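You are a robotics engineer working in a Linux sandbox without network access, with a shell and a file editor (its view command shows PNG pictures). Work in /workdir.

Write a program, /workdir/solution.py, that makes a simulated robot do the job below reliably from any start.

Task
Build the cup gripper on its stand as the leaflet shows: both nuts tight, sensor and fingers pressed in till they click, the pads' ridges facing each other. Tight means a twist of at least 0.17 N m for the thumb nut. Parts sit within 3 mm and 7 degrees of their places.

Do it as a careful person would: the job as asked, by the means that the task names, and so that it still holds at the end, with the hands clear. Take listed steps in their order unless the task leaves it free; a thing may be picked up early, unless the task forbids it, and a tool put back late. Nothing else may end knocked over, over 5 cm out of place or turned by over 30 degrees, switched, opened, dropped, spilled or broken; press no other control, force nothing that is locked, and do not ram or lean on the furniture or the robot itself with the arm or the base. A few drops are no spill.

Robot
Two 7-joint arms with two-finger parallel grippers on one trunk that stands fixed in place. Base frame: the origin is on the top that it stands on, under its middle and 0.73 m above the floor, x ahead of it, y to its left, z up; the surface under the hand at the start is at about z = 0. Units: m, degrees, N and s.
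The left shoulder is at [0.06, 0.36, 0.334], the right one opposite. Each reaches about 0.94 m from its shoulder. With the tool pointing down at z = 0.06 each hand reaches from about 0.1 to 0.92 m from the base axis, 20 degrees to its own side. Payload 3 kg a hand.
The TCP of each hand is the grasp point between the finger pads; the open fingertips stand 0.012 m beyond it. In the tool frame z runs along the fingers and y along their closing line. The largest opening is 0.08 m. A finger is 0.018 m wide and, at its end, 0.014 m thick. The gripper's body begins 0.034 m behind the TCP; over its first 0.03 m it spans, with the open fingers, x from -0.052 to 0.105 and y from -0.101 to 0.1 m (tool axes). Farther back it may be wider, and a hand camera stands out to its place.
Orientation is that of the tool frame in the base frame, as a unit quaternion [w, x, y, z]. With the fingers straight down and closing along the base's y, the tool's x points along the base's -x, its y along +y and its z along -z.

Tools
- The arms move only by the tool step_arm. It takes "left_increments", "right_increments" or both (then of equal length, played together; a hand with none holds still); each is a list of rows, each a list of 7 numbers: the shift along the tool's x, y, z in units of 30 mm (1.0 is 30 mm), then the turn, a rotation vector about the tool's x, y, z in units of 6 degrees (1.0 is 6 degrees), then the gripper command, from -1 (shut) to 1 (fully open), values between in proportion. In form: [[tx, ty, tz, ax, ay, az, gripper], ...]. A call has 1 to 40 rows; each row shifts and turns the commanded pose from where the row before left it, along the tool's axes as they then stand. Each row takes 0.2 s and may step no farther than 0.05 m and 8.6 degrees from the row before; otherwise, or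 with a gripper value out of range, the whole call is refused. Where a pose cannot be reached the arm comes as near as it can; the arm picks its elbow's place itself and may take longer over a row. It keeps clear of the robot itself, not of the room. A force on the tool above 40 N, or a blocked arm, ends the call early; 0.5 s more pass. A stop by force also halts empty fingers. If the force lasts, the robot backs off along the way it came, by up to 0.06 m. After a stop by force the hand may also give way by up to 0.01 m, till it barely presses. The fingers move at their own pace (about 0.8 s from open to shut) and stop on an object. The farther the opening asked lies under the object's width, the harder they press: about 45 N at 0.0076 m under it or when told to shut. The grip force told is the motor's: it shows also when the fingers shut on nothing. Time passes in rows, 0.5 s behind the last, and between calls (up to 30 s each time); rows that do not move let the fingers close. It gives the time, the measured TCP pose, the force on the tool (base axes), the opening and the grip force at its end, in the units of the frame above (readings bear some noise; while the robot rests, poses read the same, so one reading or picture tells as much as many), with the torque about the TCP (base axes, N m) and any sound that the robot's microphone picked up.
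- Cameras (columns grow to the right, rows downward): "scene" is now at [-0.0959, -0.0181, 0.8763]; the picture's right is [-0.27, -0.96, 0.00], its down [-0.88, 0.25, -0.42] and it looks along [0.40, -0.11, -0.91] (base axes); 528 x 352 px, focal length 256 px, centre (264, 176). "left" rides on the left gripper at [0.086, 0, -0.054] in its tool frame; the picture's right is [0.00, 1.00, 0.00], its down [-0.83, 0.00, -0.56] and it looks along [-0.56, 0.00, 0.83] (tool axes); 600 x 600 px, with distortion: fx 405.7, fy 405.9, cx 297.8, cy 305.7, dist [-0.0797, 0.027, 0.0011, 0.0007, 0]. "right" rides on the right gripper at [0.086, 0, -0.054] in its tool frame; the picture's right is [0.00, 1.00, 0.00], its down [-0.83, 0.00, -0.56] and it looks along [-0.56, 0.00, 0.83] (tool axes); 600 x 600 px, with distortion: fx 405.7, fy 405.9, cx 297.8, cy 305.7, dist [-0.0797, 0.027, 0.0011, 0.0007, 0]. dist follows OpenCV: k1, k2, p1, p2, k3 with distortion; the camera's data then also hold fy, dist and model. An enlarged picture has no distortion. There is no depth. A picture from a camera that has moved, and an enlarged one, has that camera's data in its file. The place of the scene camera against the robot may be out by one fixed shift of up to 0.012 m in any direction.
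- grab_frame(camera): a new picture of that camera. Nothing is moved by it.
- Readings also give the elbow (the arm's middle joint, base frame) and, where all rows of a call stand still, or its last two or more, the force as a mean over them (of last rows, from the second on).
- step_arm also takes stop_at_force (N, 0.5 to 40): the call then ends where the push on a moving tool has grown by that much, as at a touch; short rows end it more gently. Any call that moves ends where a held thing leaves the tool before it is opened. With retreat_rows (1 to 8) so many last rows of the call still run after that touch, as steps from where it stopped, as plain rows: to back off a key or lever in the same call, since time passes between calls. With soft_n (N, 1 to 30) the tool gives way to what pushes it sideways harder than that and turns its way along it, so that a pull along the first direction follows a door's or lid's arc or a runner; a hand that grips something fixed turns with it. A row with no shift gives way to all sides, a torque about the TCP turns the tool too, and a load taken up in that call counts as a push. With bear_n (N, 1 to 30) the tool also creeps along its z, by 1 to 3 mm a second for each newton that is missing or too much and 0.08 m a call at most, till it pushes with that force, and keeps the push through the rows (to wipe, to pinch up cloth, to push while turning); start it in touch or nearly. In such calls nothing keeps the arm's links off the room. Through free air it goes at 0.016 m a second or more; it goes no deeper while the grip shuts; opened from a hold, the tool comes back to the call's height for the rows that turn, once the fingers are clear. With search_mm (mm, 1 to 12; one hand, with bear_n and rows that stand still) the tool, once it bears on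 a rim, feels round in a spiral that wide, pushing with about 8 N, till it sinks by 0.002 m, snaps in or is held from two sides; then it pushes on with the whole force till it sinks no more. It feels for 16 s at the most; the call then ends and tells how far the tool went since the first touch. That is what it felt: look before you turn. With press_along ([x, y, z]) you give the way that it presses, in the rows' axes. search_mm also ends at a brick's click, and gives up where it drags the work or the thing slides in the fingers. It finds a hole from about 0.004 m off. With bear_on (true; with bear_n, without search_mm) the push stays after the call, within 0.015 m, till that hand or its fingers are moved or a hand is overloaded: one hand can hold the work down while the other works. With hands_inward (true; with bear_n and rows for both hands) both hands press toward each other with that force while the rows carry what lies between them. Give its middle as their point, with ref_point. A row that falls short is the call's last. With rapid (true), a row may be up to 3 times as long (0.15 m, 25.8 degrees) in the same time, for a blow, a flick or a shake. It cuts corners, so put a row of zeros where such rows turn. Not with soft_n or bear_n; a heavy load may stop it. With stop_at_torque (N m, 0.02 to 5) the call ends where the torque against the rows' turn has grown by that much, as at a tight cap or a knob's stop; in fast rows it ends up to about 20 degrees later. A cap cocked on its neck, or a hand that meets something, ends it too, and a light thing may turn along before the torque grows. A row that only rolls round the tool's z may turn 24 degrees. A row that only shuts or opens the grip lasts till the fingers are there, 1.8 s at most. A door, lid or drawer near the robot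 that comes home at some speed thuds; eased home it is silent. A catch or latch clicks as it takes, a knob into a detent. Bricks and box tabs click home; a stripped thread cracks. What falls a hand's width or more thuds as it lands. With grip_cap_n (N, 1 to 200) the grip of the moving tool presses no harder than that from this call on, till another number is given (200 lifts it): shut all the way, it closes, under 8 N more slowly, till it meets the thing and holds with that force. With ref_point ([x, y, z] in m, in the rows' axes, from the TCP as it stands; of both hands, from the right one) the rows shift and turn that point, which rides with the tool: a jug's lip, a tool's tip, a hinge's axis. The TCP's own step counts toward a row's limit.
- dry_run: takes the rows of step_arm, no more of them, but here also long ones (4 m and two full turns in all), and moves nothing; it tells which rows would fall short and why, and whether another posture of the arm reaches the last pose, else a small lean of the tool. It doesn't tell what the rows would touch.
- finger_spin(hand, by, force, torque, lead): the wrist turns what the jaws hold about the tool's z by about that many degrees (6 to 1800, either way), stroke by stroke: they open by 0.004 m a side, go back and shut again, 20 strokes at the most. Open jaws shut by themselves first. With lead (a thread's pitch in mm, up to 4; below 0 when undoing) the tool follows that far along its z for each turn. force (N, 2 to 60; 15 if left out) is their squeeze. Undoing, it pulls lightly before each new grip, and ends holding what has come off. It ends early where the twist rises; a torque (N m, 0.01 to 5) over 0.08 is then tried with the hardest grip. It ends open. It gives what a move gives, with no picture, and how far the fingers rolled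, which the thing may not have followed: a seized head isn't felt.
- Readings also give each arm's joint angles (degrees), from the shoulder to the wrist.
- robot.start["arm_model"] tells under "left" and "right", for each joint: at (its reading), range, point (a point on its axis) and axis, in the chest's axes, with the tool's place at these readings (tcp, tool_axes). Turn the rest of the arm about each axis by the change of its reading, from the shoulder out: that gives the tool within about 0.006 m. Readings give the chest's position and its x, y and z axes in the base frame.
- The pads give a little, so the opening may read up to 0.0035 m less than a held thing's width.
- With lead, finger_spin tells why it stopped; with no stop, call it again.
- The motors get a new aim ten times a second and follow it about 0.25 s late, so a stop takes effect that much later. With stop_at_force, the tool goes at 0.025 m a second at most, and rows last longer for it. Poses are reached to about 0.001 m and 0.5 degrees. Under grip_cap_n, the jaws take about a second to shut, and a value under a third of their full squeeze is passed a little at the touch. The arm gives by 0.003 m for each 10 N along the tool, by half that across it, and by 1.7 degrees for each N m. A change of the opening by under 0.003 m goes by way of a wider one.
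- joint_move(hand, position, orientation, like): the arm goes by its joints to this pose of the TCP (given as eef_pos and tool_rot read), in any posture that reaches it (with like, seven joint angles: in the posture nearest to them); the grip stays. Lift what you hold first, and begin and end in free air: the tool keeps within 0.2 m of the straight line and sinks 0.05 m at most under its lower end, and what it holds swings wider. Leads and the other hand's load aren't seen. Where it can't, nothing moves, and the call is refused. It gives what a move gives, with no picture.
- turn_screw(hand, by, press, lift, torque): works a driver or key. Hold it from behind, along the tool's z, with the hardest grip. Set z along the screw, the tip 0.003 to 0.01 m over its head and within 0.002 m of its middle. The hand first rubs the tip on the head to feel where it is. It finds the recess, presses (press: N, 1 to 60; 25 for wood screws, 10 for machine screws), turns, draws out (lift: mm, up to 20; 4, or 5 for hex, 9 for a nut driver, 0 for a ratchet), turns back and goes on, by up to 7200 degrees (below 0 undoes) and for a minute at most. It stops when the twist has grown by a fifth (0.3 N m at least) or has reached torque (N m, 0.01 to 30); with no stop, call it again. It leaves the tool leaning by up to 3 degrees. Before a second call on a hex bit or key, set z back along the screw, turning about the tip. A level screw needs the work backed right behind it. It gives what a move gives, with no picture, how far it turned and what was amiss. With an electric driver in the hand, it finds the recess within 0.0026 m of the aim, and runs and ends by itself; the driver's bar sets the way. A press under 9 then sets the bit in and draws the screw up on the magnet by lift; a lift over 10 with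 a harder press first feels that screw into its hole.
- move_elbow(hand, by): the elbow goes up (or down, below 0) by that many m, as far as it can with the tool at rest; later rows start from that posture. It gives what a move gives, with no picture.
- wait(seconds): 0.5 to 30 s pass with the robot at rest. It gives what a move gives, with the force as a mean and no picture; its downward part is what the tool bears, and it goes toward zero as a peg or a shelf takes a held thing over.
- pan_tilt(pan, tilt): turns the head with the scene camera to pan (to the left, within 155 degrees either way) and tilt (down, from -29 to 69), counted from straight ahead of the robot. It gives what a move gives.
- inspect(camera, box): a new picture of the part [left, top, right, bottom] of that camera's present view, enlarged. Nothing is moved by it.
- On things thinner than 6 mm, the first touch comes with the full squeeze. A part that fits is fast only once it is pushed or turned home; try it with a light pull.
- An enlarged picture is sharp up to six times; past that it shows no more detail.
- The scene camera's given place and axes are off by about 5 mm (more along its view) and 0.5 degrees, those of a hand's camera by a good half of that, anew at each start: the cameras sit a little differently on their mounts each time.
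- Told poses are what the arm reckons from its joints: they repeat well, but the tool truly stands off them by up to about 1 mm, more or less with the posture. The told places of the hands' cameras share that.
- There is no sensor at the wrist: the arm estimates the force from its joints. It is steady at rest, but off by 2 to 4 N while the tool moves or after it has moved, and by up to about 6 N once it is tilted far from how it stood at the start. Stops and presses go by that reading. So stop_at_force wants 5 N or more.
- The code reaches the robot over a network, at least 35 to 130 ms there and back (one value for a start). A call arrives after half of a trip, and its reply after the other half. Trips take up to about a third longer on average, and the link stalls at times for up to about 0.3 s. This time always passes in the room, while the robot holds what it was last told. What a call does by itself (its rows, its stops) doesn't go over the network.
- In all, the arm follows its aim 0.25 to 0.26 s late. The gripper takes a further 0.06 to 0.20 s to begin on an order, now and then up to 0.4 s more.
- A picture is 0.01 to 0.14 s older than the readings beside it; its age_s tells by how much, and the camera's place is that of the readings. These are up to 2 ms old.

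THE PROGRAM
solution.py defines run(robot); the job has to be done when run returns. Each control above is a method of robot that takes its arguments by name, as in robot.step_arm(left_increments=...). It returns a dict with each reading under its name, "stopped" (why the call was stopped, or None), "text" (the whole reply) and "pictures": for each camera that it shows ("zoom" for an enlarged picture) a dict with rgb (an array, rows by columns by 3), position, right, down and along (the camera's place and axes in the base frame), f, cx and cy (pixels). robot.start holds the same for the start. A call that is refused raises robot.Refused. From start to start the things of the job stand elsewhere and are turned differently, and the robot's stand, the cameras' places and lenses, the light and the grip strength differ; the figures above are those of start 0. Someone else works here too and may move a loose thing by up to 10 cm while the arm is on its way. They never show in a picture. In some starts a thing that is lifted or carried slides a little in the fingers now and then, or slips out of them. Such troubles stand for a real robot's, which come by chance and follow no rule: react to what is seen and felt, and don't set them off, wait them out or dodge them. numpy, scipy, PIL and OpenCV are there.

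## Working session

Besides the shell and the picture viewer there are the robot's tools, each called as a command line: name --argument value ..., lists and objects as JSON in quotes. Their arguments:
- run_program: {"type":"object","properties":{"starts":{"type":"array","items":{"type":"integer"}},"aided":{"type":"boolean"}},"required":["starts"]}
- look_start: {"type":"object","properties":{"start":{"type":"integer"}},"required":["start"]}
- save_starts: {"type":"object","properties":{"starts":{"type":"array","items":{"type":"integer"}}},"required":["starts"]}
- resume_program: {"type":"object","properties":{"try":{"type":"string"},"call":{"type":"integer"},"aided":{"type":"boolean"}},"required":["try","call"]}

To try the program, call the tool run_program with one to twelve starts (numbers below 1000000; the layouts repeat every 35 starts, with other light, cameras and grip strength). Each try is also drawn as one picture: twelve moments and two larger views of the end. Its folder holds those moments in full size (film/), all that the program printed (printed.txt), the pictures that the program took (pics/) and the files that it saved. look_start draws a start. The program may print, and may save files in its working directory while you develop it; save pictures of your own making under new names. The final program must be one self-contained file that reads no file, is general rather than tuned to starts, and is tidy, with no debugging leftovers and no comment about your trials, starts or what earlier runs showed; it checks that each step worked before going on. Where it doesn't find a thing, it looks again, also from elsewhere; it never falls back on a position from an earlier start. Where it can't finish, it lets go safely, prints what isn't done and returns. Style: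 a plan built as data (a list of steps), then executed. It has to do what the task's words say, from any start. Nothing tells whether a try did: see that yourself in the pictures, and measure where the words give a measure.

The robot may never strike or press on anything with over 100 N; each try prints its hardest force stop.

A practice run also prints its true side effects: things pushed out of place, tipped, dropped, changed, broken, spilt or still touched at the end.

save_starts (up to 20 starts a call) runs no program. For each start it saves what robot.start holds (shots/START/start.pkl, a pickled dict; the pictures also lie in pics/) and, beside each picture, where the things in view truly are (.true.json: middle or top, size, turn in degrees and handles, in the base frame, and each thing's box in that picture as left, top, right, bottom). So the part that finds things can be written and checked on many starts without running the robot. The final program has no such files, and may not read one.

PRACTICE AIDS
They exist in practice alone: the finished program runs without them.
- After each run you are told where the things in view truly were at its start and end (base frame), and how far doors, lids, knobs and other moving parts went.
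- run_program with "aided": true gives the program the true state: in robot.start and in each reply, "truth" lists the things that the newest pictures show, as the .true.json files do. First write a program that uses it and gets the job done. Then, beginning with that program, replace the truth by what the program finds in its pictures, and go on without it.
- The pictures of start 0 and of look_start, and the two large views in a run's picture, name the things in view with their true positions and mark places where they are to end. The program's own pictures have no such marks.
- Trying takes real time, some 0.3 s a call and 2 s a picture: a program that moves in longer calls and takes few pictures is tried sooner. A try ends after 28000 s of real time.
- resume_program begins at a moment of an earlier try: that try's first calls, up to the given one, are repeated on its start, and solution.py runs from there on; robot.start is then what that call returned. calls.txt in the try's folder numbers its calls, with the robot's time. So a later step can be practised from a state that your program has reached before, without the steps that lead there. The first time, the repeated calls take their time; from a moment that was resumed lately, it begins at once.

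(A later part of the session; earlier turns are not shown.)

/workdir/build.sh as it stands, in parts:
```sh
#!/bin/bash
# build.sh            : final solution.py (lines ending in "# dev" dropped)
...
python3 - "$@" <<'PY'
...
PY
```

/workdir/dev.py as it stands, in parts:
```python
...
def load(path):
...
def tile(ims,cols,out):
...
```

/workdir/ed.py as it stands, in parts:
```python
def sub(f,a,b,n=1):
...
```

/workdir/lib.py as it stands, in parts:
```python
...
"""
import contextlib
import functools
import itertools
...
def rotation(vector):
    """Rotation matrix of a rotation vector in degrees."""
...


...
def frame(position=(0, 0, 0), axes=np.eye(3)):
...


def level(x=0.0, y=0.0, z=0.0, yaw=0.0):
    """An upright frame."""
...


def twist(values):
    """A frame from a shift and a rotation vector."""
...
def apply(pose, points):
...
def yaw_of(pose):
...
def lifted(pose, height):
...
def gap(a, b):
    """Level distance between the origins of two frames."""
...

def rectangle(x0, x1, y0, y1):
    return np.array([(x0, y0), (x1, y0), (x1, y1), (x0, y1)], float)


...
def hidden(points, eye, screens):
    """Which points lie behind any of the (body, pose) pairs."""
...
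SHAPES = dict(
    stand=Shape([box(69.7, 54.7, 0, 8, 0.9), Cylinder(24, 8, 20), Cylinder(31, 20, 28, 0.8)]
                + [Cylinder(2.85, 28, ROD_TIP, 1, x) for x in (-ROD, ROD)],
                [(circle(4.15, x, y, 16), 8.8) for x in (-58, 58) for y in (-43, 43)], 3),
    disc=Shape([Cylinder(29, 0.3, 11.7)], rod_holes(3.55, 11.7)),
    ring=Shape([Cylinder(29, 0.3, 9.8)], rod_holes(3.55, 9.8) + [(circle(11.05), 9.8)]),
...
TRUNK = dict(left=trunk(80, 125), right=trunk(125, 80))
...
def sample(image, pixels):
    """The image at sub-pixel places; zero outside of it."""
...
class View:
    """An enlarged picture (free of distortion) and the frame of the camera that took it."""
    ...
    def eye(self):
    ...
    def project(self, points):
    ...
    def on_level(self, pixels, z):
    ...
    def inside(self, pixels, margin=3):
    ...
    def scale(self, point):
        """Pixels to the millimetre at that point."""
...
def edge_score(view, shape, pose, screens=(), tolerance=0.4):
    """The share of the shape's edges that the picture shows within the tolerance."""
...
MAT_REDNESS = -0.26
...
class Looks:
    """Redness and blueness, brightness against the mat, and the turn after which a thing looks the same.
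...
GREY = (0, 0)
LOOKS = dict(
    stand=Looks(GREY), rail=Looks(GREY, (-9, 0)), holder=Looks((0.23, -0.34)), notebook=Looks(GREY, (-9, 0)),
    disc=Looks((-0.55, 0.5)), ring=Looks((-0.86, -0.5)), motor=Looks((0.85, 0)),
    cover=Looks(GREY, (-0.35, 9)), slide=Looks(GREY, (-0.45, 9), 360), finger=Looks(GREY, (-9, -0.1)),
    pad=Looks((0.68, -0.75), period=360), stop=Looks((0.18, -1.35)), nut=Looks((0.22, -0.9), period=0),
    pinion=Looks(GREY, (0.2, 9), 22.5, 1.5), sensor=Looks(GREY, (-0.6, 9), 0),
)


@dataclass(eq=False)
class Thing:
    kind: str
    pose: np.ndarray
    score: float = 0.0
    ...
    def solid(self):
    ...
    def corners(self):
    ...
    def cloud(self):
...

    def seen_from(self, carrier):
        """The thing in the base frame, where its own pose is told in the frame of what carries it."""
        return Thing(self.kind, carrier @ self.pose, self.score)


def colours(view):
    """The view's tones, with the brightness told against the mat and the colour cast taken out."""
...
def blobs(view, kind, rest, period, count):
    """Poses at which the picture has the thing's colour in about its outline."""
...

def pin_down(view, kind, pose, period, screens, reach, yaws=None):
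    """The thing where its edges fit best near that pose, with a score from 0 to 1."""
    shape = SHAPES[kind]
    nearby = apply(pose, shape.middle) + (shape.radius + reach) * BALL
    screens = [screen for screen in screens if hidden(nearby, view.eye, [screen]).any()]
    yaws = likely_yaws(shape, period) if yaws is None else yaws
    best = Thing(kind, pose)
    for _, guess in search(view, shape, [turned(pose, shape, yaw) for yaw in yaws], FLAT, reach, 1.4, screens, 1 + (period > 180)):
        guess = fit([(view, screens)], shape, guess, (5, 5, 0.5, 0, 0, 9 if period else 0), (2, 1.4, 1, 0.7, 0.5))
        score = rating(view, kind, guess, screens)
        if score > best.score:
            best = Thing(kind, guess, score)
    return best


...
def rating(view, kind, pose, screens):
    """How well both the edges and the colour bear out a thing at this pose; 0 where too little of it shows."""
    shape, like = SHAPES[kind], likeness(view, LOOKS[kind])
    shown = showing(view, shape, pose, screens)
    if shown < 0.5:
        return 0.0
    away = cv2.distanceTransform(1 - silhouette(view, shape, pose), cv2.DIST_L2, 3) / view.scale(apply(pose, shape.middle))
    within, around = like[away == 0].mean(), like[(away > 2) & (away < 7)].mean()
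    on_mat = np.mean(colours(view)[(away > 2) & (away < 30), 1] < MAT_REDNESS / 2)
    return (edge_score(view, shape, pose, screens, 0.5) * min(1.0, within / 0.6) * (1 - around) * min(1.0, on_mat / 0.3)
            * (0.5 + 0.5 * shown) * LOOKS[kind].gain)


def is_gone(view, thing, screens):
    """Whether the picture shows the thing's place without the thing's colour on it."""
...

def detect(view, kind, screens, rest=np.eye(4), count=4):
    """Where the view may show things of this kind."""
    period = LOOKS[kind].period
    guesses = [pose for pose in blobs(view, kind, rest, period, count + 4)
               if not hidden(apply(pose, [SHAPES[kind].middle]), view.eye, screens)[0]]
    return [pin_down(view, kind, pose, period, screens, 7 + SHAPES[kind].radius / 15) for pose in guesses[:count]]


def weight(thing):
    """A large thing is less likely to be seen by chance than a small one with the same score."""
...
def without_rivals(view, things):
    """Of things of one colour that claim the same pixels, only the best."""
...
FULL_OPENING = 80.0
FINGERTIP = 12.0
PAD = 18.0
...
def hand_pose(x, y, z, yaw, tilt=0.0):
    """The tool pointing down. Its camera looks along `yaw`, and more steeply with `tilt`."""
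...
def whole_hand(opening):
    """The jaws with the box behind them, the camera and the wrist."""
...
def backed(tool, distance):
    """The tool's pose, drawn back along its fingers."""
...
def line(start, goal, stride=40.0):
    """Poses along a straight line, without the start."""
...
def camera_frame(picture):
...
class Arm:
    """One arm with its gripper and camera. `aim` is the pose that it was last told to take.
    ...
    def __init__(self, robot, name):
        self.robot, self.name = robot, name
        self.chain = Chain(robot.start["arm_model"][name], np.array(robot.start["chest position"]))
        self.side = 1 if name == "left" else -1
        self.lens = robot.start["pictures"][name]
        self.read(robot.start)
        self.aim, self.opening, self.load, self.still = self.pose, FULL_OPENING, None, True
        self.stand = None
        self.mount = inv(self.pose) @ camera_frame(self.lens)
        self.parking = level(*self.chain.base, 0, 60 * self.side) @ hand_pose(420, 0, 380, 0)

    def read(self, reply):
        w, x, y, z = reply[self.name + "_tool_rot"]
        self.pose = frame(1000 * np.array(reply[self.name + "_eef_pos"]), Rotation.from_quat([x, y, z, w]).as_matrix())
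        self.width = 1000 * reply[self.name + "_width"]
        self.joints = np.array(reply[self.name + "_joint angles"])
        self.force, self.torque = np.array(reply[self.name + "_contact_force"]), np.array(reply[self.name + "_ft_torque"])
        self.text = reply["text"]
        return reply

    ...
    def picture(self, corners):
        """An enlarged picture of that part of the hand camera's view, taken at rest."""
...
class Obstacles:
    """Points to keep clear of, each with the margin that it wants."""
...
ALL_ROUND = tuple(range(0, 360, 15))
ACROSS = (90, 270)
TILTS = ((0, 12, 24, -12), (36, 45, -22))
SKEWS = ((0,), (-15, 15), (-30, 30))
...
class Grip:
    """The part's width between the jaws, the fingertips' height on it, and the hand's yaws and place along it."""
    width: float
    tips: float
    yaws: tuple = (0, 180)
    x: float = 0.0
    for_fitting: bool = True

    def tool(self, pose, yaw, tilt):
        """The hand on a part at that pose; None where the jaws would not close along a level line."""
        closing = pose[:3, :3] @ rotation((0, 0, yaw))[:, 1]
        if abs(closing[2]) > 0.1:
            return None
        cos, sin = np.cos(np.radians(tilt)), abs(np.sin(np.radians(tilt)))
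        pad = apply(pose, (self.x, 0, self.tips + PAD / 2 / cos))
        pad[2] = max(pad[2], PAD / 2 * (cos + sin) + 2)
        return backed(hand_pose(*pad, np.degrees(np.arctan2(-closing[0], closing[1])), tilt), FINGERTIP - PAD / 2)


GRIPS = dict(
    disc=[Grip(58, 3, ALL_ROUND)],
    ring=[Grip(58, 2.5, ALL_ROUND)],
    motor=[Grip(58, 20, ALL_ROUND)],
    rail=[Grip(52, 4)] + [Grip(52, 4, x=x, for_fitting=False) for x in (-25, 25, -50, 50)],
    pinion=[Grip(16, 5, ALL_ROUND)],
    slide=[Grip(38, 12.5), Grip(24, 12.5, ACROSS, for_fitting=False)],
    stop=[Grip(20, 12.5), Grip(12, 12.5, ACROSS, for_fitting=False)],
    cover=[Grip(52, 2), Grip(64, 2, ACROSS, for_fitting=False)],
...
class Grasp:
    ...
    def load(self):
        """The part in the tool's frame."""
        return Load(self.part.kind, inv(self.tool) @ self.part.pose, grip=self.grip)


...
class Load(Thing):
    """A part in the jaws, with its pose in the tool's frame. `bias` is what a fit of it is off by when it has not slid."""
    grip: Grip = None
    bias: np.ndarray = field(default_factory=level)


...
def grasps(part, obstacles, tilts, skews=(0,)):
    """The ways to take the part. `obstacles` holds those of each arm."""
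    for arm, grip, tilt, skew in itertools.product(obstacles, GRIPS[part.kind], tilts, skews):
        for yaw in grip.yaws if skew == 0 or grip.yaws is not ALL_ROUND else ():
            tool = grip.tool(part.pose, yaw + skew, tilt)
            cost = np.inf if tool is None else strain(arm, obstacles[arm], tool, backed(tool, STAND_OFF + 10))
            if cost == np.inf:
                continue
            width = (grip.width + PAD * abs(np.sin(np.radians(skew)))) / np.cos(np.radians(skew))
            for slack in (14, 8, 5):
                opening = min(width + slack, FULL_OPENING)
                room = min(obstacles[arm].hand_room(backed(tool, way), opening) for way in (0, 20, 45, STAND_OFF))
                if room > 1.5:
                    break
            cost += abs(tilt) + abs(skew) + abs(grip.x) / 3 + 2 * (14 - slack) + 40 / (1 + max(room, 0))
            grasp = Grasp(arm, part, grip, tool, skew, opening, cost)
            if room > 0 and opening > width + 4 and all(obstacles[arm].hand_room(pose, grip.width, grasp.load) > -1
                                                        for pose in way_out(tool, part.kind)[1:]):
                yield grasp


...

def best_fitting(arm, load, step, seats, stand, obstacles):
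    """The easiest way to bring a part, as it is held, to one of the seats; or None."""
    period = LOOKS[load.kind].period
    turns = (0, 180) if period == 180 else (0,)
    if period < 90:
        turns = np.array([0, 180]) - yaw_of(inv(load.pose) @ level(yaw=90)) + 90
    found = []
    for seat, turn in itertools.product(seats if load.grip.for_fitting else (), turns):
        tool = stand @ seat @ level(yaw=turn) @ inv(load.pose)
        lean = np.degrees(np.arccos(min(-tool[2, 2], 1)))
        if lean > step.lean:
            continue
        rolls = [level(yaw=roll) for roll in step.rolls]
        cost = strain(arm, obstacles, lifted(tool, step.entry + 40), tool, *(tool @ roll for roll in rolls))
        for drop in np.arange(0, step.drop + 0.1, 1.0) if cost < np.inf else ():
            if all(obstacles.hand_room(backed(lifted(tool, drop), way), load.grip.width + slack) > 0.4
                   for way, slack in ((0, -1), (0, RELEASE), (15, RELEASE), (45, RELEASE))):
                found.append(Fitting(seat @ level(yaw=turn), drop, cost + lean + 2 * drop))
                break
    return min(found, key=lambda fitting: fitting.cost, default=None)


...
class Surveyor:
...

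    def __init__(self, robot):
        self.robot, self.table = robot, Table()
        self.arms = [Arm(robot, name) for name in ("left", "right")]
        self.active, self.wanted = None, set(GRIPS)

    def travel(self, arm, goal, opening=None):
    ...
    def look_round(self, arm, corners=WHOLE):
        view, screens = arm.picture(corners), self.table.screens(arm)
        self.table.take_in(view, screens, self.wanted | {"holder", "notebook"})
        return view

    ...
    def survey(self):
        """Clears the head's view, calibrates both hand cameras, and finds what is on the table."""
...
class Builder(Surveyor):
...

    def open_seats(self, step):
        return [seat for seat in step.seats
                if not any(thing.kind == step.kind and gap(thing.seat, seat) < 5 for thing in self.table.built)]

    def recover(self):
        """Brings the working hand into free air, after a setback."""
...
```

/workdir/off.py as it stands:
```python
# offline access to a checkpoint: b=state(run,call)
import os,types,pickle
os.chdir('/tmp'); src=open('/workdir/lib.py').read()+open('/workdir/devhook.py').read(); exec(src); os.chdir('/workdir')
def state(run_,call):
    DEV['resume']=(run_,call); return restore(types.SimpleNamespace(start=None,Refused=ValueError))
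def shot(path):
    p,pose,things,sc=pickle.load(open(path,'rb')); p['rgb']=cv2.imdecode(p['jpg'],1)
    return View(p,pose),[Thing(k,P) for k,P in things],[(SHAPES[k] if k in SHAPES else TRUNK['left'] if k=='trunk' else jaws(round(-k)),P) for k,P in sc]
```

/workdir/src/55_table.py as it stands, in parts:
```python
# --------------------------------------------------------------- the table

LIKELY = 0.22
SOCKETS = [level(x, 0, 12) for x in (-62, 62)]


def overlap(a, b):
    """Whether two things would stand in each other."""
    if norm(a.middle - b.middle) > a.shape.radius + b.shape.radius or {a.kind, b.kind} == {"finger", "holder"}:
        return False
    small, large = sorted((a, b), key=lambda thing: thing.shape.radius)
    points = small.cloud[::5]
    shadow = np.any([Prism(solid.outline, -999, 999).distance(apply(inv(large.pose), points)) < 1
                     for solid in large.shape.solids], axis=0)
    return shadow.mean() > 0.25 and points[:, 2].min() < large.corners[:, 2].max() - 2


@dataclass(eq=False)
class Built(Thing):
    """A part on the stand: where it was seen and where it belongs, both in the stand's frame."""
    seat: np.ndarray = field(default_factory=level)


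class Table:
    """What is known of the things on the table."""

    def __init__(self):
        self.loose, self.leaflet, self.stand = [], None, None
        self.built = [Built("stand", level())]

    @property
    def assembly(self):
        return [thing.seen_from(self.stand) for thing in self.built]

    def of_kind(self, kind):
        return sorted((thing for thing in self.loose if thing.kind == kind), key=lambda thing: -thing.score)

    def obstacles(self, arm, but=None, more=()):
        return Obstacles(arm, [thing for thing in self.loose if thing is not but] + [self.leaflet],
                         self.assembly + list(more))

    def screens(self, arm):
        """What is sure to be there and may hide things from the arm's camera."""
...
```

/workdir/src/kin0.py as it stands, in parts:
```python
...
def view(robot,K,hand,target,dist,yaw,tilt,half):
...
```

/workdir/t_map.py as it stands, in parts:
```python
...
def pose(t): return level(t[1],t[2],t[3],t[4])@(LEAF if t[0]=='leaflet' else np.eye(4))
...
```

```bash
cd /workdir && cat > /tmp/a.py <<'E'
import pickle,numpy as np,collections
L=pickle.load(open('/workdir/v/layouts.pkl','rb')); S=pickle.load(open('/workdir/v/stands.pkl','rb'))
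full=collections.Counter(t[0] for t in L[2])
for s in L:
    c=full-collections.Counter(t[0] for t in L[s])
    if c: print(s,dict(c))
for s in (9,12,17,18,20):
    t=[t for t in L[s] if t[0]=='sensor'][0]
    print(s,np.round(t[1:]),'stand',S[s][:2,3].round(),[(o[0],np.round(o[1:5])) for o in L[s] if o is not t and np.hypot(o[1]-t[1],o[2]-t[2])<110])
E
python3 /tmp/a.py; cat dev.py | head -70
```

```text
0 {'pad': 1}
1 {'notebook': 1}
4 {'leaflet': 1, 'notebook': 1}
5 {'leaflet': 1, 'holder': 1, 'stop': 1, 'notebook': 1}
6 {'leaflet': 1, 'notebook': 1}
9 {'holder': 1, 'notebook': 1}
13 {'leaflet': 1}
14 {'leaflet': 1, 'holder': 1, 'notebook': 1}
15 {'stop': 1, 'notebook': 1}
22 {'sensor': 1, 'leaflet': 1, 'holder': 1, 'notebook': 1}
23 {'notebook': 1}
24 {'notebook': 1}
25 {'leaflet': 1, 'holder': 1, 'notebook': 1}
27 {'stop': 1, 'notebook': 1}
28 {'stop': 1, 'notebook': 1}
29 {'leaflet': 1, 'holder': 1, 'notebook': 1}
30 {'notebook': 1}
31 {'notebook': 1}
33 {'sensor': 1, 'leaflet': 1, 'holder': 1, 'notebook': 1}
9 [ 428. -238.   -1. -101.   90.] stand [362.  49.] [('finger', array([ 486., -149.,   12.,  -90.])), ('finger', array([ 486., -273.,   12.,  -90.]))]
12 [ 407. -112.    8.    8.    0.] stand [ 358. -152.] [('ring', array([417., -38.,   0.,  36.]))]
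17 [524. -59.  10. -91.   0.] stand [ 362. -153.] [('cover', array([ 512.,  -53.,    0., -112.]))]
18 [ 485. -204.   -1.   78.   90.] stand [314.  53.] [('finger', array([ 425., -161.,   12.,  -90.])), ('finger', array([ 425., -285.,   12.,  -90.])), ('holder', array([ 425., -223.,    0.,  -90.]))]
20 [ 536. -419.   -3. -106.   90.] stand [362. -50.] [('finger', array([ 513., -315.,   12., -108.])), ('finger', array([ 475., -433.,   12., -108.])), ('holder', array([ 494., -374.,    0., -108.]))]
import json,cv2,numpy as np
np.set_printoptions(precision=2,suppress=True,linewidth=170)
def load(path):
    d=json.load(open(path[:-4]+'.json')); d={k:(np.array(v) if isinstance(v,list) else v) for k,v in d.items()}
    d['rgb']=cv2.imread(path)[:,:,::-1].copy(); return d
def ray(p,u,v):
    d=p['along']+p['right']*(u-p['cx'])/p['f']+p['down']*(v-p['cy'])/p['f']; return d/np.linalg.norm(d)
def onz(p,u,v,z):
    d=ray(p,u,v); return (p['position']+d*(z-p['position'][2])/d[2])*1000
def tri(*obs):
    A=np.zeros((3,3));b=np.zeros(3)
    for p,u,v in obs:
        d=ray(p,u,v);M=np.eye(3)-np.outer(d,d);A+=M;b+=M@p['position']
    return np.linalg.solve(A,b)*1000
def mkview(path):
    import lib
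    p=load(path); return lib.View(p,lib.frame(p['position']*1000,np.c_[p['right'],p['down'],p['along']]))
def draw(view,items,gam=0.7,screens=(),k=1):
    im=(255*(view.rgb[:,:,::-1]/255.)**gam).astype('u1').copy()
    if k!=1: im=cv2.resize(im,None,fx=k,fy=k,interpolation=cv2.INTER_CUBIC)
    for shape,pose in items:
        _,px,_=view.outline(shape,pose,screens)
        for u,v in (px+.5)*k-.5: cv2.circle(im,(int(round(u*16)),int(round(v*16))),14,(255,0,255),-1,cv2.LINE_AA,4)
    return im
def tile(ims,cols,out):
    H=max(i.shape[0] for i in ims); W=max(i.shape[1] for i in ims)
    ims=[cv2.copyMakeBorder(i,0,H-i.shape[0],0,W-i.shape[1],0) for i in ims]
    while len(ims)%cols: ims.append(np.zeros_like(ims[0]))
    cv2.imwrite(out,np.vstack([np.hstack(ims[i:i+cols]) for i in range(0,len(ims),cols)]))
def refine(build,theta,views,poses,spread,iters=(0.7,0.5,0.35,0.3,0.3),tprior=1.0,screens=None):
    """build(**theta)->Shape; one free pose per view (with prior `spread` round the given)"""
    import lib
    from numpy.linalg import inv
    names=list(theta); th=np.array([theta[k] for k in names],float); th0=th.copy(); p0=list(poses); poses=list(poses); n=len(names)
    for reach in iters:
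        S=build(**dict(zip(names,th))); alts=[]
        for k in range(n):
            alts.append([(e,build(**dict(zip(names,th+e*np.eye(n)[k])))) for e in (1e-4,-1e-4)])
        H=np.eye(n+6*len(views))*1e-9; g=np.zeros(len(H)); H[:n,:n]+=np.eye(n)/tprior**2; g[:n]+=(th0-th)/tprior**2
        for i,(v,P) in enumerate(zip(views,poses)):
            sc=screens[i] if screens else ()
            pts,px,nr=v.outline(S,P,sc); A,_,b=lib.edge_equations(v,S,P,sc,reach)
            if not len(b): continue
            r=max(1.5,reach*v.scale(lib.apply(P,S.middle))); way,w=v.nearest_edges(px,nr,r); w=np.sqrt(w/(1+(2.5*way/r)**2))*2/r
            J=np.zeros((len(b),n))
            for k in range(n):
                for e,S2 in alts[k]:
                    px2=v.outline(S2,P,sc)[1]
                    if len(px2)==len(px) and abs(px2-px).max()<.05: J[:,k]=np.sum((px2-px)*nr,1)/e*w; break
            idx=np.r_[np.arange(n),n+6*i+np.arange(6)]; M=.3*np.c_[J,A]
            H[np.ix_(idx,idx)]+=M.T@M; g[idx]+=M.T@(.3*b)
            k=1/np.maximum(spread,1e-4)**2; H[idx[n:],idx[n:]]+=k; g[idx[n:]]+=k*lib.offset(P,p0[i])
        d=np.linalg.solve(H,g); th+=d[:n]; poses=[P@lib.twist(d[n+6*i:n+6*i+6]) for i,P in enumerate(poses)]
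    sd=np.sqrt(np.diag(inv(H))[:n])
    print(' '.join('%s=%.2f(%.2f)'%x for x in zip(names,th,sd)))
    return dict(zip(names,th)),poses
```

```bash
cd /workdir && cat > /tmp/a.py <<'E'
import pickle,numpy as np,collections
L=pickle.load(open('/workdir/v/layouts.pkl','rb')); S=pickle.load(open('/workdir/v/stands.pkl','rb'))
for s in L:
    f=np.array([t[1:5] for t in L[s] if t[0]=='finger']); c=f[:,:2].mean(0); a=np.radians(f[0,3])
    t=[t for t in L[s] if t[0]=='sensor']
    R=np.array([[np.cos(a),np.sin(a)],[-np.sin(a),np.cos(a)]])
    lf=[np.round(t[1:5]) for t in L[s] if t[0]=='leaflet']
    print(s,'holder',c.round(),round(f[0,3]),'stand',S[s][:2,3].round(),'sensor',*((np.round(t[0][1:5]),(R@(np.array(t[0][1:3])-c)).round()) if t else ()),*lf)
E
python3 /tmp/a.py
```

```text
0 holder [ 437. -351.] -80 stand [ 361. -149.] sensor [ 239. -469.    0.  130.] [  82. -215.] [662. -52.   0. -95.]
1 holder [ 483. -132.] -83 stand [364. 103.] sensor [ 411. -213.    0.  -99.] [ 72. -81.] [662.  90.   0. -83.]
2 holder [ 478. -367.] -90 stand [365. -40.] sensor [ 395. -347.    0. -116.] [-20. -82.] [667. -19.   0. -85.]
3 holder [492. -98.] -103 stand [360. 101.] sensor [ 235. -121.    0. -105.] [  81. -246.] [676.  67.   0. -87.]
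4 holder [ 436. -209.] -88 stand [363.  51.] sensor [ 546. -220.    0.    1.] [ 15. 110.]
5 holder [466. -54.] -126 stand [358. 151.] sensor [ 530. -266.    0.   98.] [135. 176.]
6 holder [ 468. -132.] -74 stand [365.  46.] sensor [ 548. -309.    0.  103.] [192.  29.]
7 holder [ 490. -255.] -88 stand [359. -49.] sensor [ 487. -450.    0.  119.] [195.  -9.] [674. -74.   0. -97.]
8 holder [ 342. -134.] -69 stand [362.  46.] sensor [232.   7.   0. -66.] [-171.  -52.] [682.  64.   0. -94.]
9 holder [ 486. -211.] -90 stand [362.  49.] sensor [ 428. -238.   -1. -101.] [ 27. -58.] [660. -38.   0. -81.]
10 holder [ 461. -346.] -87 stand [359. -51.] sensor [ 541. -415.    0.   17.] [73. 76.] [691.  17.   0. -89.]
11 holder [ 486. -380.] -81 stand [358. -51.] sensor [ 387. -351.    0.  -28.] [-45. -93.] [691.  28.   0. -89.]
12 holder [ 454. -416.] -59 stand [ 358. -152.] sensor [ 407. -112.    8.    8.] [-285.  117.] [ 695. -227.    0.  -91.]
13 holder [ 340. -248.] -90 stand [361. -51.] sensor [ 407. -276.    0. -118.] [28. 67.]
14 holder [ 477. -141.] -93 stand [358.  50.] sensor [ 510. -353.    0.  -40.] [210.  44.]
15 holder [476. -36.] -103 stand [356. 151.] sensor [443. 116.   0. 146.] [-141.  -66.] [682. 159.   0. -84.]
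16 holder [ 405. -318.] -90 stand [308. -51.] sensor [ 344. -186.    0.  -58.] [-132.  -61.] [607. -81.   0. -84.]
17 holder [ 454. -376.] -118 stand [ 362. -153.] sensor [524. -59.  10. -91.] [-313.  -87.] [676. -98.   0. -89.]
18 holder [ 425. -223.] -90 stand [314.  53.] sensor [ 485. -204.   -1.   78.] [-19.  60.] [640.  49.   0. -93.]
19 holder [ 445. -242.] -82 stand [363.  50.] sensor [ 332.  -26.    0. -170.] [-230.  -82.] [700.  93.   0. -88.]
20 holder [ 494. -374.] -108 stand [362. -50.] sensor [ 536. -419.   -3. -106.] [30. 54.] [682.  38.   0. -89.]
21 holder [ 461. -245.] -90 stand [360.  46.] sensor [ 266. -318.    0.  159.] [  73. -195.] [692.  35.   0. -89.]
22 holder [ 374. -158.] -71 stand [360.  52.] sensor
23 holder [ 474. -136.] -96 stand [357. 152.] sensor [304.  49.   0. 172.] [-167. -188.] [654. 105.   0. -91.]
24 holder [352. -43.] -79 stand [360. 150.] sensor [306.  68.   0. -15.] [-118.  -24.] [647.  88.   0. -96.]
25 holder [ 440. -287.] -94 stand [358. -48.] sensor [ 522. -417.    0.   85.] [124.  90.]
26 holder [ 357. -253.] -80 stand [312. -13.] sensor [ 489. -246.    0. -133.] [ 16. 131.] [627.  17.   0. -94.]
27 holder [ 465. -135.] -90 stand [360. 150.] sensor [ 406. -235.    0.   57.] [100. -59.] [665. 111.   0. -90.]
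28 holder [ 532. -157.] -94 stand [339. 133.] sensor [349.  74.   0. -93.] [-218. -199.] [689. 150.   0. -90.]
29 holder [ 421. -285.] -115 stand [359. -43.] sensor [ 517. -375.    0. -148.] [ 41. 125.]
30 holder [ 478. -224.] -94 stand [360.  51.] sensor [ 535.   20.    0. -126.] [-247.   40.] [678.  64.   0. -86.]
31 holder [506. -42.] -97 stand [357. 150.] sensor [ 303. -164.    0. -138.] [ 145. -187.] [677. 110.   0. -90.]
32 holder [ 350. -386.] -60 stand [359. -51.] sensor [ 172. -172.    0.   22.] [-274.  -48.] [663.  16.   0. -91.]
33 holder [ 410. -118.] -84 stand [358. 149.] sensor
34 holder [ 484. -240.] -96 stand [358.  46.] sensor [ 295.  -57.    0. -153.] [-163. -207.] [675. 110.   0. -97.]
```

```bash
cd /workdir && ./build.sh lib.py && cat > /tmp/a.py <<'E'
import sys; sys.path.insert(0,'/workdir')
from dev import *
from lib import *
import gt,pickle
L=pickle.load(open('v/layouts.pkl','rb'))
ims=[]
for s in (12,17,9,18,20):
    t=[t for t in L[s] if t[0]=='sensor'][0]; P=np.array([t[1],t[2],15])
    V=[]
    for kind,p,tool in gt.survey(s)[0]:
        if kind not in('left','right'): continue
        if 'rgb' not in p: p['rgb']=cv2.imdecode(p['jpg'],1)
        v=View(p,camera_frame(p)); px=v.project(P)
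        if v.inside(px,25): V.append((v.scale(P),v,px))
    V.sort(key=lambda a:-a[0])
    for sc,v,px in (V+V)[:2]:
        im=cv2.getRectSubPix(v.rgb[:,:,::-1].copy(),(int(130*sc),int(130*sc)),tuple(map(float,px))); ims.append(cv2.resize((255*(im/255.)**.7).astype('u1'),(300,300),interpolation=cv2.INTER_CUBIC)); print(s,sc)
tile(ims,5,'v/a.png')
E
python3 /tmp/a.py
```

```text
12 1.5882505077229072
12 1.5291795089086624
9 1.5717203444809316
9 1.5714997414377192
18 1.5364212564089974
18 1.5339458014859166
20 1.5101973200883232
20 1.5065445374547006
```

View /workdir/v/a.png

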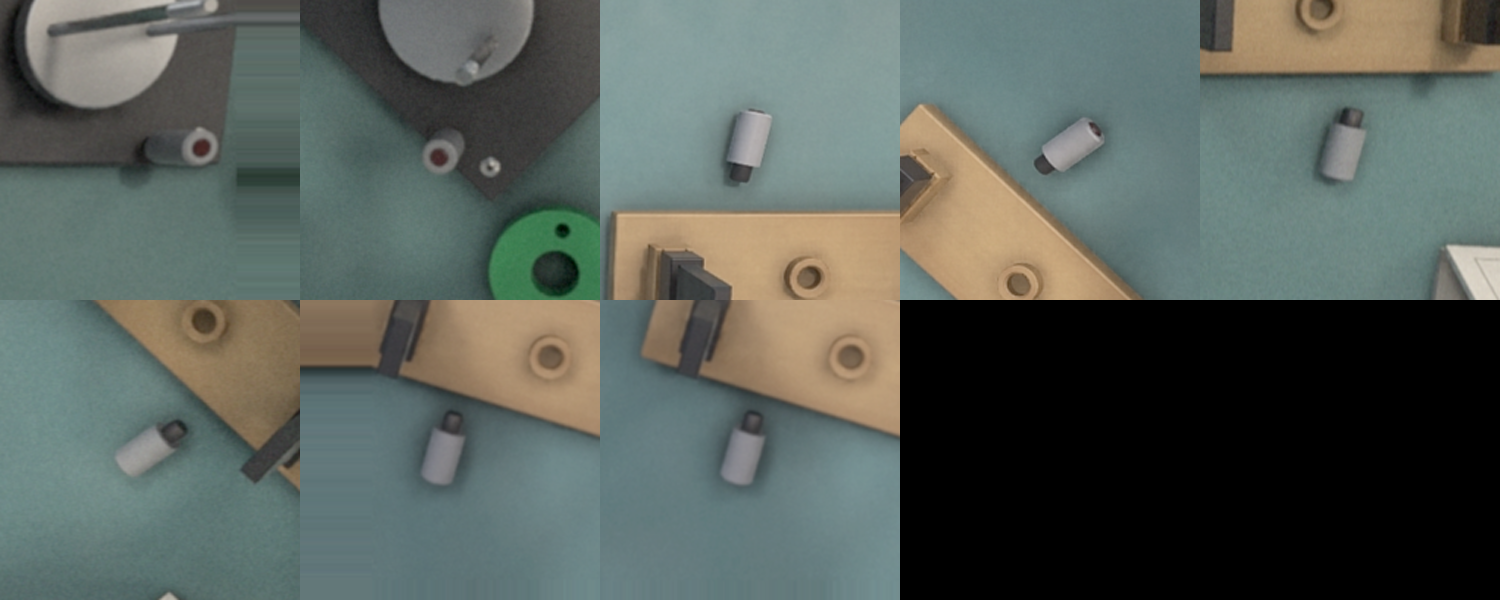

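```bash
cd /workdir && cat > /tmp/a.py <<'E'
import sys; sys.path.insert(0,'/workdir')
from off import *
import glob,gt
# colour of the lens
for f in ['runs/024_start0/o002_first_sensor.pkl','runs/024_start0/o009_seat_sensor.pkl','runs/024_start0/o001_round_.pkl']:
    v,T,sc=shot(f); t=[t for t in T if t.kind=='sensor'][0]
    print(f,[sample(colours(v),v.project(apply(t.pose,[(x,0,31.5)])))[0].round(2) for x in (0,2,5.2)])
L=pickle.load(open('v/layouts.pkl','rb'))
for s in range(0,35,2):
    t=[t for t in L[s] if t[0]=='sensor']
    if not t or t[0][5]: continue
    P=np.array([t[0][1],t[0][2],t[0][3]+31]); out=[]
    for kind,p,tool in gt.survey(s)[0]:
        if kind not in('left','right'): continue
        p['rgb']=cv2.imdecode(p['jpg'],1)
        v=View(p,camera_frame(p)); px=v.project(P)
        if v.inside(px,25):
            c=cv2.getRectSubPix(colours(v),(25,25),tuple(map(float,px))); g=cv2.GaussianBlur(c[...,1]-.2*c[...,0],(0,0),1.5); i=np.unravel_index(g.argmax(),g.shape); out.append(c[i].round(2))
    print(s,*out)
E
python3 /tmp/a.py
```

```text
runs/024_start0/o002_first_sensor.pkl [array([-1.05,  0.79,  0.04], dtype=float32), array([-1.12,  0.9 ,  0.07], dtype=float32), array([0.29, 0.01, 0.02], dtype=float32)]
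runs/024_start0/o009_seat_sensor.pkl [array([-1.2 ,  0.87,  0.08], dtype=float32), array([-1.23,  0.9 ,  0.09], dtype=float32), array([ 0.22, -0.03,  0.03], dtype=float32)]
runs/024_start0/o001_round_.pkl [array([-1.11,  0.75,  0.05], dtype=float32), array([-1.07,  0.66,  0.04], dtype=float32), array([ 0.18, -0.  ,  0.02], dtype=float32)]Traceback (most recent call last):
  File "/tmp/a.py", line 15, in <module>
    p['rgb']=cv2.imdecode(p['jpg'],1)
                          ~^^^^^^^
KeyError: 'jpg'
```

```bash
cd /workdir && sed -i "s/        p\['rgb'\]=cv2.imdecode(p\['jpg'\],1)/        pass/" /tmp/a.py && python3 /tmp/a.py | cut -c1-200
```

```text
runs/024_start0/o002_first_sensor.pkl [array([-1.05,  0.79,  0.04], dtype=float32), array([-1.12,  0.9 ,  0.07], dtype=float32), array([0.29, 0.01, 0.02], dtype=float32)]
runs/024_start0/o009_seat_sensor.pkl [array([-1.2 ,  0.87,  0.08], dtype=float32), array([-1.23,  0.9 ,  0.09], dtype=float32), array([ 0.22, -0.03,  0.03], dtype=float32)]
runs/024_start0/o001_round_.pkl [array([-1.11,  0.75,  0.05], dtype=float32), array([-1.07,  0.66,  0.04], dtype=float32), array([ 0.18, -0.  ,  0.02], dtype=float32)]
0
2 [-0.97  0.63  0.02] [-0.84  0.53  0.1 ]
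4 [-0.79  0.43  0.05] [-0.69  0.4   0.04]
6 [-0.85  0.46  0.06] [-0.68  0.48  0.04]
8 [-0.97  0.65  0.06] [-0.95  0.64  0.03]
10 [-0.76  0.39  0.04] [-0.96  0.38  0.08]
12 [-0.91  0.61  0.01] [-0.83  0.49  0.07]
14 [-0.86  0.5   0.05]
16 [-0.98  0.65  0.03] [-1.05  0.57  0.06]
24 [-0.99  0.65  0.02] [-0.94  0.63  0.03]
26 [-0.86  0.54  0.07] [-0.69  0.5   0.05]
28 [-1.08  0.61  0.05] [-1.    0.66  0.07]
30
32 [-1.01  0.57  0.06] [-0.52  0.26 -0.04]
34 [-0.61  0.29  0.04] [-0.9   0.8  -0.07]
```

```bash
cd /workdir && cat > /tmp/e.py <<'E'
import sys; sys.path.insert(0,'/workdir')
from ed import sub
sub('00','import contextlib\n','import collections\nimport contextlib\n')
# geometry
sub('10','''def rectangle(x0''','''def is_tipped(pose):
    return pose[2, 2] < 0.7


def on_its_face(pose, shift, rise, turn):
    """How far each of the six freedoms may be off for a thing that keeps lying as it does."""
    up = abs(pose[2, :3]) > 0.7
    return np.r_[np.where(up, rise, shift), np.where(up, turn, 0)]


def rectangle(x0''')
# detection
sub('35','''BALL = ''','''RAISED = 5.0
BALL = ''')
sub('35','''    pinion=Looks(GREY, (0.2, 9), 22.5, 1.5), sensor=Looks(GREY, (-0.6, 9), 0),
)
''','''    pinion=Looks(GREY, (0.2, 9), 22.5, 1.5), sensor=Looks(GREY, (-0.6, 9), 0),
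)
LYING = dict(sensor=[twist((0, 0, 7, 0, 90, 0))])


def period_of(kind, pose):
    return 360 if is_tipped(pose) else LOOKS[kind].period
''')
sub('35','''    def seen_from(self, carrier):''','''    @property
    def bottom(self):
        return self.corners[:, 2].min()

    def seen_from(self, carrier):''')
sub('35','''def pin_down(view, kind, pose, period, screens, reach, yaws=None):
    """The thing where its edges fit best near that pose, with a score from 0 to 1."""
    shape = SHAPES[kind]''','''def pin_down(view, kind, pose, screens, reach, yaws=None):
    """The thing where its edges fit best near that pose, with a score from 0 to 1."""
    shape, period = SHAPES[kind], period_of(kind, pose)''')
sub('35','(5, 5, 0.5, 0, 0, 9 if period else 0), (2,','on_its_face(pose, 5, 0.5, 9 if period else 0), (2,')
sub('35','''    within, around = like[away == 0].mean(), like[(away > 2) & (away < 7)].mean()
    on_mat = np.mean(colours(view)[(away > 2) & (away < 30), 1] < MAT_REDNESS / 2)
    return (edge_score(view, shape, pose, screens, 0.5) * min(1.0, within / 0.6) * (1 - around) * min(1.0, on_mat / 0.3)
            * (0.5 + 0.5 * shown) * LOOKS[kind].gain)
''','''    score = edge_score(view, shape, pose, screens, 0.5) * min(1.0, like[away == 0].mean() / 0.6) * (0.5 + 0.5 * shown)
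    if Thing(kind, pose).bottom < RAISED:
        on_mat = np.mean(colours(view)[(away > 2) & (away < 30), 1] < MAT_REDNESS / 2)
        score *= (1 - like[(away > 2) & (away < 7)].mean()) * min(1.0, on_mat / 0.3)
    return score * LOOKS[kind].gain
''')
sub('35','''def detect(view, kind, screens, rest=np.eye(4), count=4):
    """Where the view may show things of this kind."""
    period = LOOKS[kind].period
    guesses = [pose for pose in blobs(view, kind, rest, period, count + 4)
               if not hidden(apply(pose, [SHAPES[kind].middle]), view.eye, screens)[0]]
    return [pin_down(view, kind, pose, period, screens, 7 + SHAPES[kind].radius / 15) for pose in guesses[:count]]
''','''def detect(view, kind, screens, count=4):
    """Where the view may show things of this kind on the table."""
    shape, found = SHAPES[kind], []
    for rest in [np.eye(4)] + LYING.get(kind, []):
        guesses = [pose for pose in blobs(view, kind, rest, period_of(kind, rest), count + 4)
                   if not hidden(apply(pose, [shape.middle]), view.eye, screens)[0]]
        found += [pin_down(view, kind, pose, screens, 7 + shape.radius / 15) for pose in guesses[:count]]
    return found


def detect_perched_sensor(view, supports, screens):
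    """Where the view may show the sensor standing on another thing. Its dark red lens gives it away."""
    brightness, redness, blueness = cv2.split(colours(view))
    lenses = np.uint8((redness > 0.25) & (abs(blueness) < 0.25) & (brightness < -0.3))
    _, _, stats, centres = cv2.connectedComponentsWithStats(lenses)
    found = []
    for support in supports:
        areas = stats[:, cv2.CC_STAT_AREA] / view.scale(support.middle) ** 2
        tops = apply(support.pose, support.shape.tops(4))
        for z in np.unique(np.round(tops[:, 2])):
            there = tops[abs(tops[:, 2] - z) < 0.6, :2]
            for x, y, _ in view.on_level(centres[(areas > 6) & (areas < 70)], z + SHAPES["sensor"].high[2]):
                if norm(there - (x, y), axis=1).min() < 7:
                    found.append(pin_down(view, "sensor", level(x, y, z), screens, 2))
    return found
''')
# arm
sub('40','''        self.lens = robot.start["pictures"][name]
''','''        self.lens, self.clicked = robot.start["pictures"][name], False
''')
sub('40','''        self.text = reply["text"]
''','''        self.clicked |= any(sound in str(reply.get("heard")) for sound in ("snap", "click"))
        self.text = reply["text"]  # dev
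''')
# table
open('/workdir/src/55_table.py','w').write('''# --------------------------------------------------------------- the table

LIKELY = 0.22
SURE = 0.42
SOCKETS = [level(x, 0, 12) for x in (-62, 62)]


def overlap(a, b):
    """Whether two things would stand in each other."""
    if norm(a.middle - b.middle) > a.shape.radius + b.shape.radius or abs(a.bottom - b.bottom) > RAISED:
        return False
    small, large = sorted((a, b), key=lambda thing: thing.shape.radius)
    points = np.float32(small.cloud[::5, :2])
    outlines = [cv2.convexHull(np.float32(apply(large.pose, solid.corners)[:, :2])) for solid in large.shape.solids]
    return np.mean([any(cv2.pointPolygonTest(outline, point, True) > -1 for outline in outlines) for point in points]) > 0.25


@dataclass(eq=False)
class Built(Thing):
    """A part on the stand: where it was seen and where it belongs, both in the stand's frame."""
    seat: np.ndarray = field(default_factory=level)


class Table:
    """What is known of the things on the table. `expected` counts the loose things of each kind that must be there."""

    def __init__(self, expected):
        self.expected = collections.Counter(expected, holder=1, notebook=1)
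        self.loose, self.leaflet, self.stand = [], None, None
        self.built = [Built("stand", level())]

    @property
    def assembly(self):
        return [thing.seen_from(self.stand) for thing in self.built]

    def of_kind(self, kind):
        return sorted((thing for thing in self.loose if thing.kind == kind), key=lambda thing: -thing.score)

    def all_found(self, kind):
        return sum(thing.score > SURE for thing in self.of_kind(kind)) >= self.expected[kind]

    def obstacles(self, arm, but=(), more=()):
        return Obstacles(arm, [thing for thing in self.loose if thing not in but] + [self.leaflet],
                         self.assembly + list(more))

    def screens(self, arm):
        """What is sure to be there and may hide things from the arm's camera."""
        return arm.screens() + [thing.solid for thing in self.assembly + [self.leaflet]] + [(TRUNK[arm.name], np.eye(4))]

    def take_in(self, view, screens, kinds=None):
        """Brings the loose things up to date from a picture."""
        kinds = kinds or set(+self.expected)
        found = [thing for kind in kinds - {"finger"} for thing in detect(view, kind, screens)]
        found = without_rivals(view, [thing for thing in found if thing.score > LIKELY])
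        found += [pin_down(view, "finger", holder.pose @ socket, screens, 2, (0,))
                  for holder in found if holder.kind == "holder" for socket in SOCKETS]
        self.merge(found, [thing for thing in self.loose if not is_gone(view, thing, screens)])
        if "sensor" in kinds and not self.all_found("sensor"):
            supports = [thing for thing in self.loose if thing.shape.radius > 25] + self.assembly[:1]
            self.merge(detect_perched_sensor(view, supports, screens), self.loose)

    def merge(self, found, known):
        """Keeps the best of what was just found and what was known, and no doubtful things beyond those expected."""
        self.loose = []
        for thing in sorted(found + known, key=lambda thing: weight(thing) * (1.4 if thing in found else 1), reverse=True):
            if thing.score > LIKELY and not any(overlap(thing, other) for other in self.loose):
                self.loose.append(thing)
        self.loose = [thing for thing in self.loose if thing.score > SURE or not self.all_found(thing.kind)]
''')
# planning
sub('60','TILTS = ((0, 12, 24, -12), (36, 45, -22))','TILTS = ((0, 12, 24, -12), (36, 45, -22), (50, 56))')
sub('60','''    """The part's width between the jaws, the fingertips' height on it, and the hand's yaws and place along it."""''','''    """The part's width between the jaws, the fingertips' height on it, and the hand's yaws and place along it."""''')
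sub('60','''    def tool(self, pose, yaw, tilt):
        """The hand on a part at that pose; None where the jaws would not close along a level line."""
        closing = pose[:3, :3] @ rotation((0, 0, yaw))[:, 1]
        if abs(closing[2]) > 0.1:
            return None
        cos, sin = np.cos(np.radians(tilt)), abs(np.sin(np.radians(tilt)))
        pad = apply(pose, (self.x, 0, self.tips + PAD / 2 / cos))
        pad[2] = max(pad[2], PAD / 2 * (cos + sin) + 2)
        return backed(hand_pose(*pad, np.degrees(np.arctan2(-closing[0], closing[1])), tilt), FINGERTIP - PAD / 2)
''','''    def tool(self, part, yaw, tilt):
        """The hand on the part, clear of the table; None where the jaws would not close level or get no hold."""
        closing = part.pose[:3, :3] @ rotation((0, 0, yaw))[:, 1]
        reach = PAD / 2 * (np.cos(np.radians(tilt)) + abs(np.sin(np.radians(tilt))))
        pad = apply(part.pose, (self.x, 0, self.tips + reach))
        tool = backed(hand_pose(*pad, np.degrees(np.arctan2(-closing[0], closing[1])), tilt), FINGERTIP - PAD / 2)
        rise = max(2 - apply(tool, whole_hand(FULL_OPENING).corners)[:, 2].min(), 0)
        if abs(closing[2]) > 0.1 or pad[2] + rise - reach > part.corners[:, 2].max() - 4.5:
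            return None
        return lifted(tool, rise)
''')
sub('60','tool = grip.tool(part.pose, yaw + skew, tilt)','tool = grip.tool(part, yaw + skew, tilt)')
sub('60','''    slide=[Grip(38, 12.5), Grip(24, 12.5, ACROSS, for_fitting=False)],
    stop=[Grip(20, 12.5), Grip(12, 12.5, ACROSS, for_fitting=False)],''','''    slide=[Grip(38, 12.5), Grip(38, 5, for_fitting=False), Grip(24, 11, ACROSS, for_fitting=False)],
    stop=[Grip(20, 12.5), Grip(20, 5, for_fitting=False), Grip(12, 5, ACROSS, for_fitting=False)],''')
sub('60','''        return Load(self.part.kind, inv(self.tool) @ self.part.pose, grip=self.grip)''','''        return Load(self.part.kind, inv(self.tool) @ self.part.pose, grip=self.grip, tipped=is_tipped(self.part.pose))''')
sub('60','''    grip: Grip = None
    bias''','''    grip: Grip = None
    tipped: bool = False
    bias''')
sub('60','''def best_fitting(arm, load, step, seats, stand, obstacles):
    """The easiest way to bring a part, as it is held, to one of the seats; or None."""
    period = LOOKS[load.kind].period
    turns = (0, 180) if period == 180 else (0,)
    if period < 90:
        turns = np.array([0, 180]) - yaw_of(inv(load.pose) @ level(yaw=90)) + 90
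    found = []
    for seat, turn in itertools.product(seats if load.grip.for_fitting else (), turns):
        tool = stand @ seat @ level(yaw=turn) @ inv(load.pose)
''','''def best_fitting(arm, load, step, table, obstacles):
    """The easiest way to bring a part, as it is held, to one of the step's open seats; or None."""
    turns, found = np.array(step.turns), []
    if load.grip.yaws is ALL_ROUND and LOOKS[load.kind].period < 90:
        turns = turns - yaw_of(inv(load.pose) @ level(yaw=90)) + 90
    for seat, turn in itertools.product(table.open_seats(step) if load.grip.for_fitting else (), turns):
        tool = table.stand @ seat @ level(yaw=turn) @ inv(load.pose)
''')
sub('55','''    def obstacles(self, arm, but''','''    def open_seats(self, step):
        return [seat for seat in step.seats
                if not any(thing.kind == step.kind and gap(thing.seat, seat) < 5 for thing in self.built)]

    def obstacles(self, arm, but''')
# survey
sub('70','''    def __init__(self, robot):
        self.robot, self.table = robot, Table()
        self.arms = [Arm(robot, name) for name in ("left", "right")]
        self.active, self.wanted = None, set(GRIPS)
''','''    def __init__(self, robot, expected):
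        self.robot, self.table = robot, Table(expected)
        self.arms, self.active = [Arm(robot, name) for name in ("left", "right")], None
''')
sub('70','''        self.table.take_in(view, screens, self.wanted | {"holder", "notebook"})''','''        self.table.take_in(view, screens)''')
E
python3 /tmp/e.py && cat ed.py
```

```text
def sub(f,a,b,n=1):
    import glob
    f=glob.glob('/workdir/src/'+f+'*')[0] if f[:2].isdigit() else f
    t=open(f).read(); assert a in t,(f,a); open(f,'w').write(t.replace(a,b) if n==0 else t.replace(a,b,n))
```

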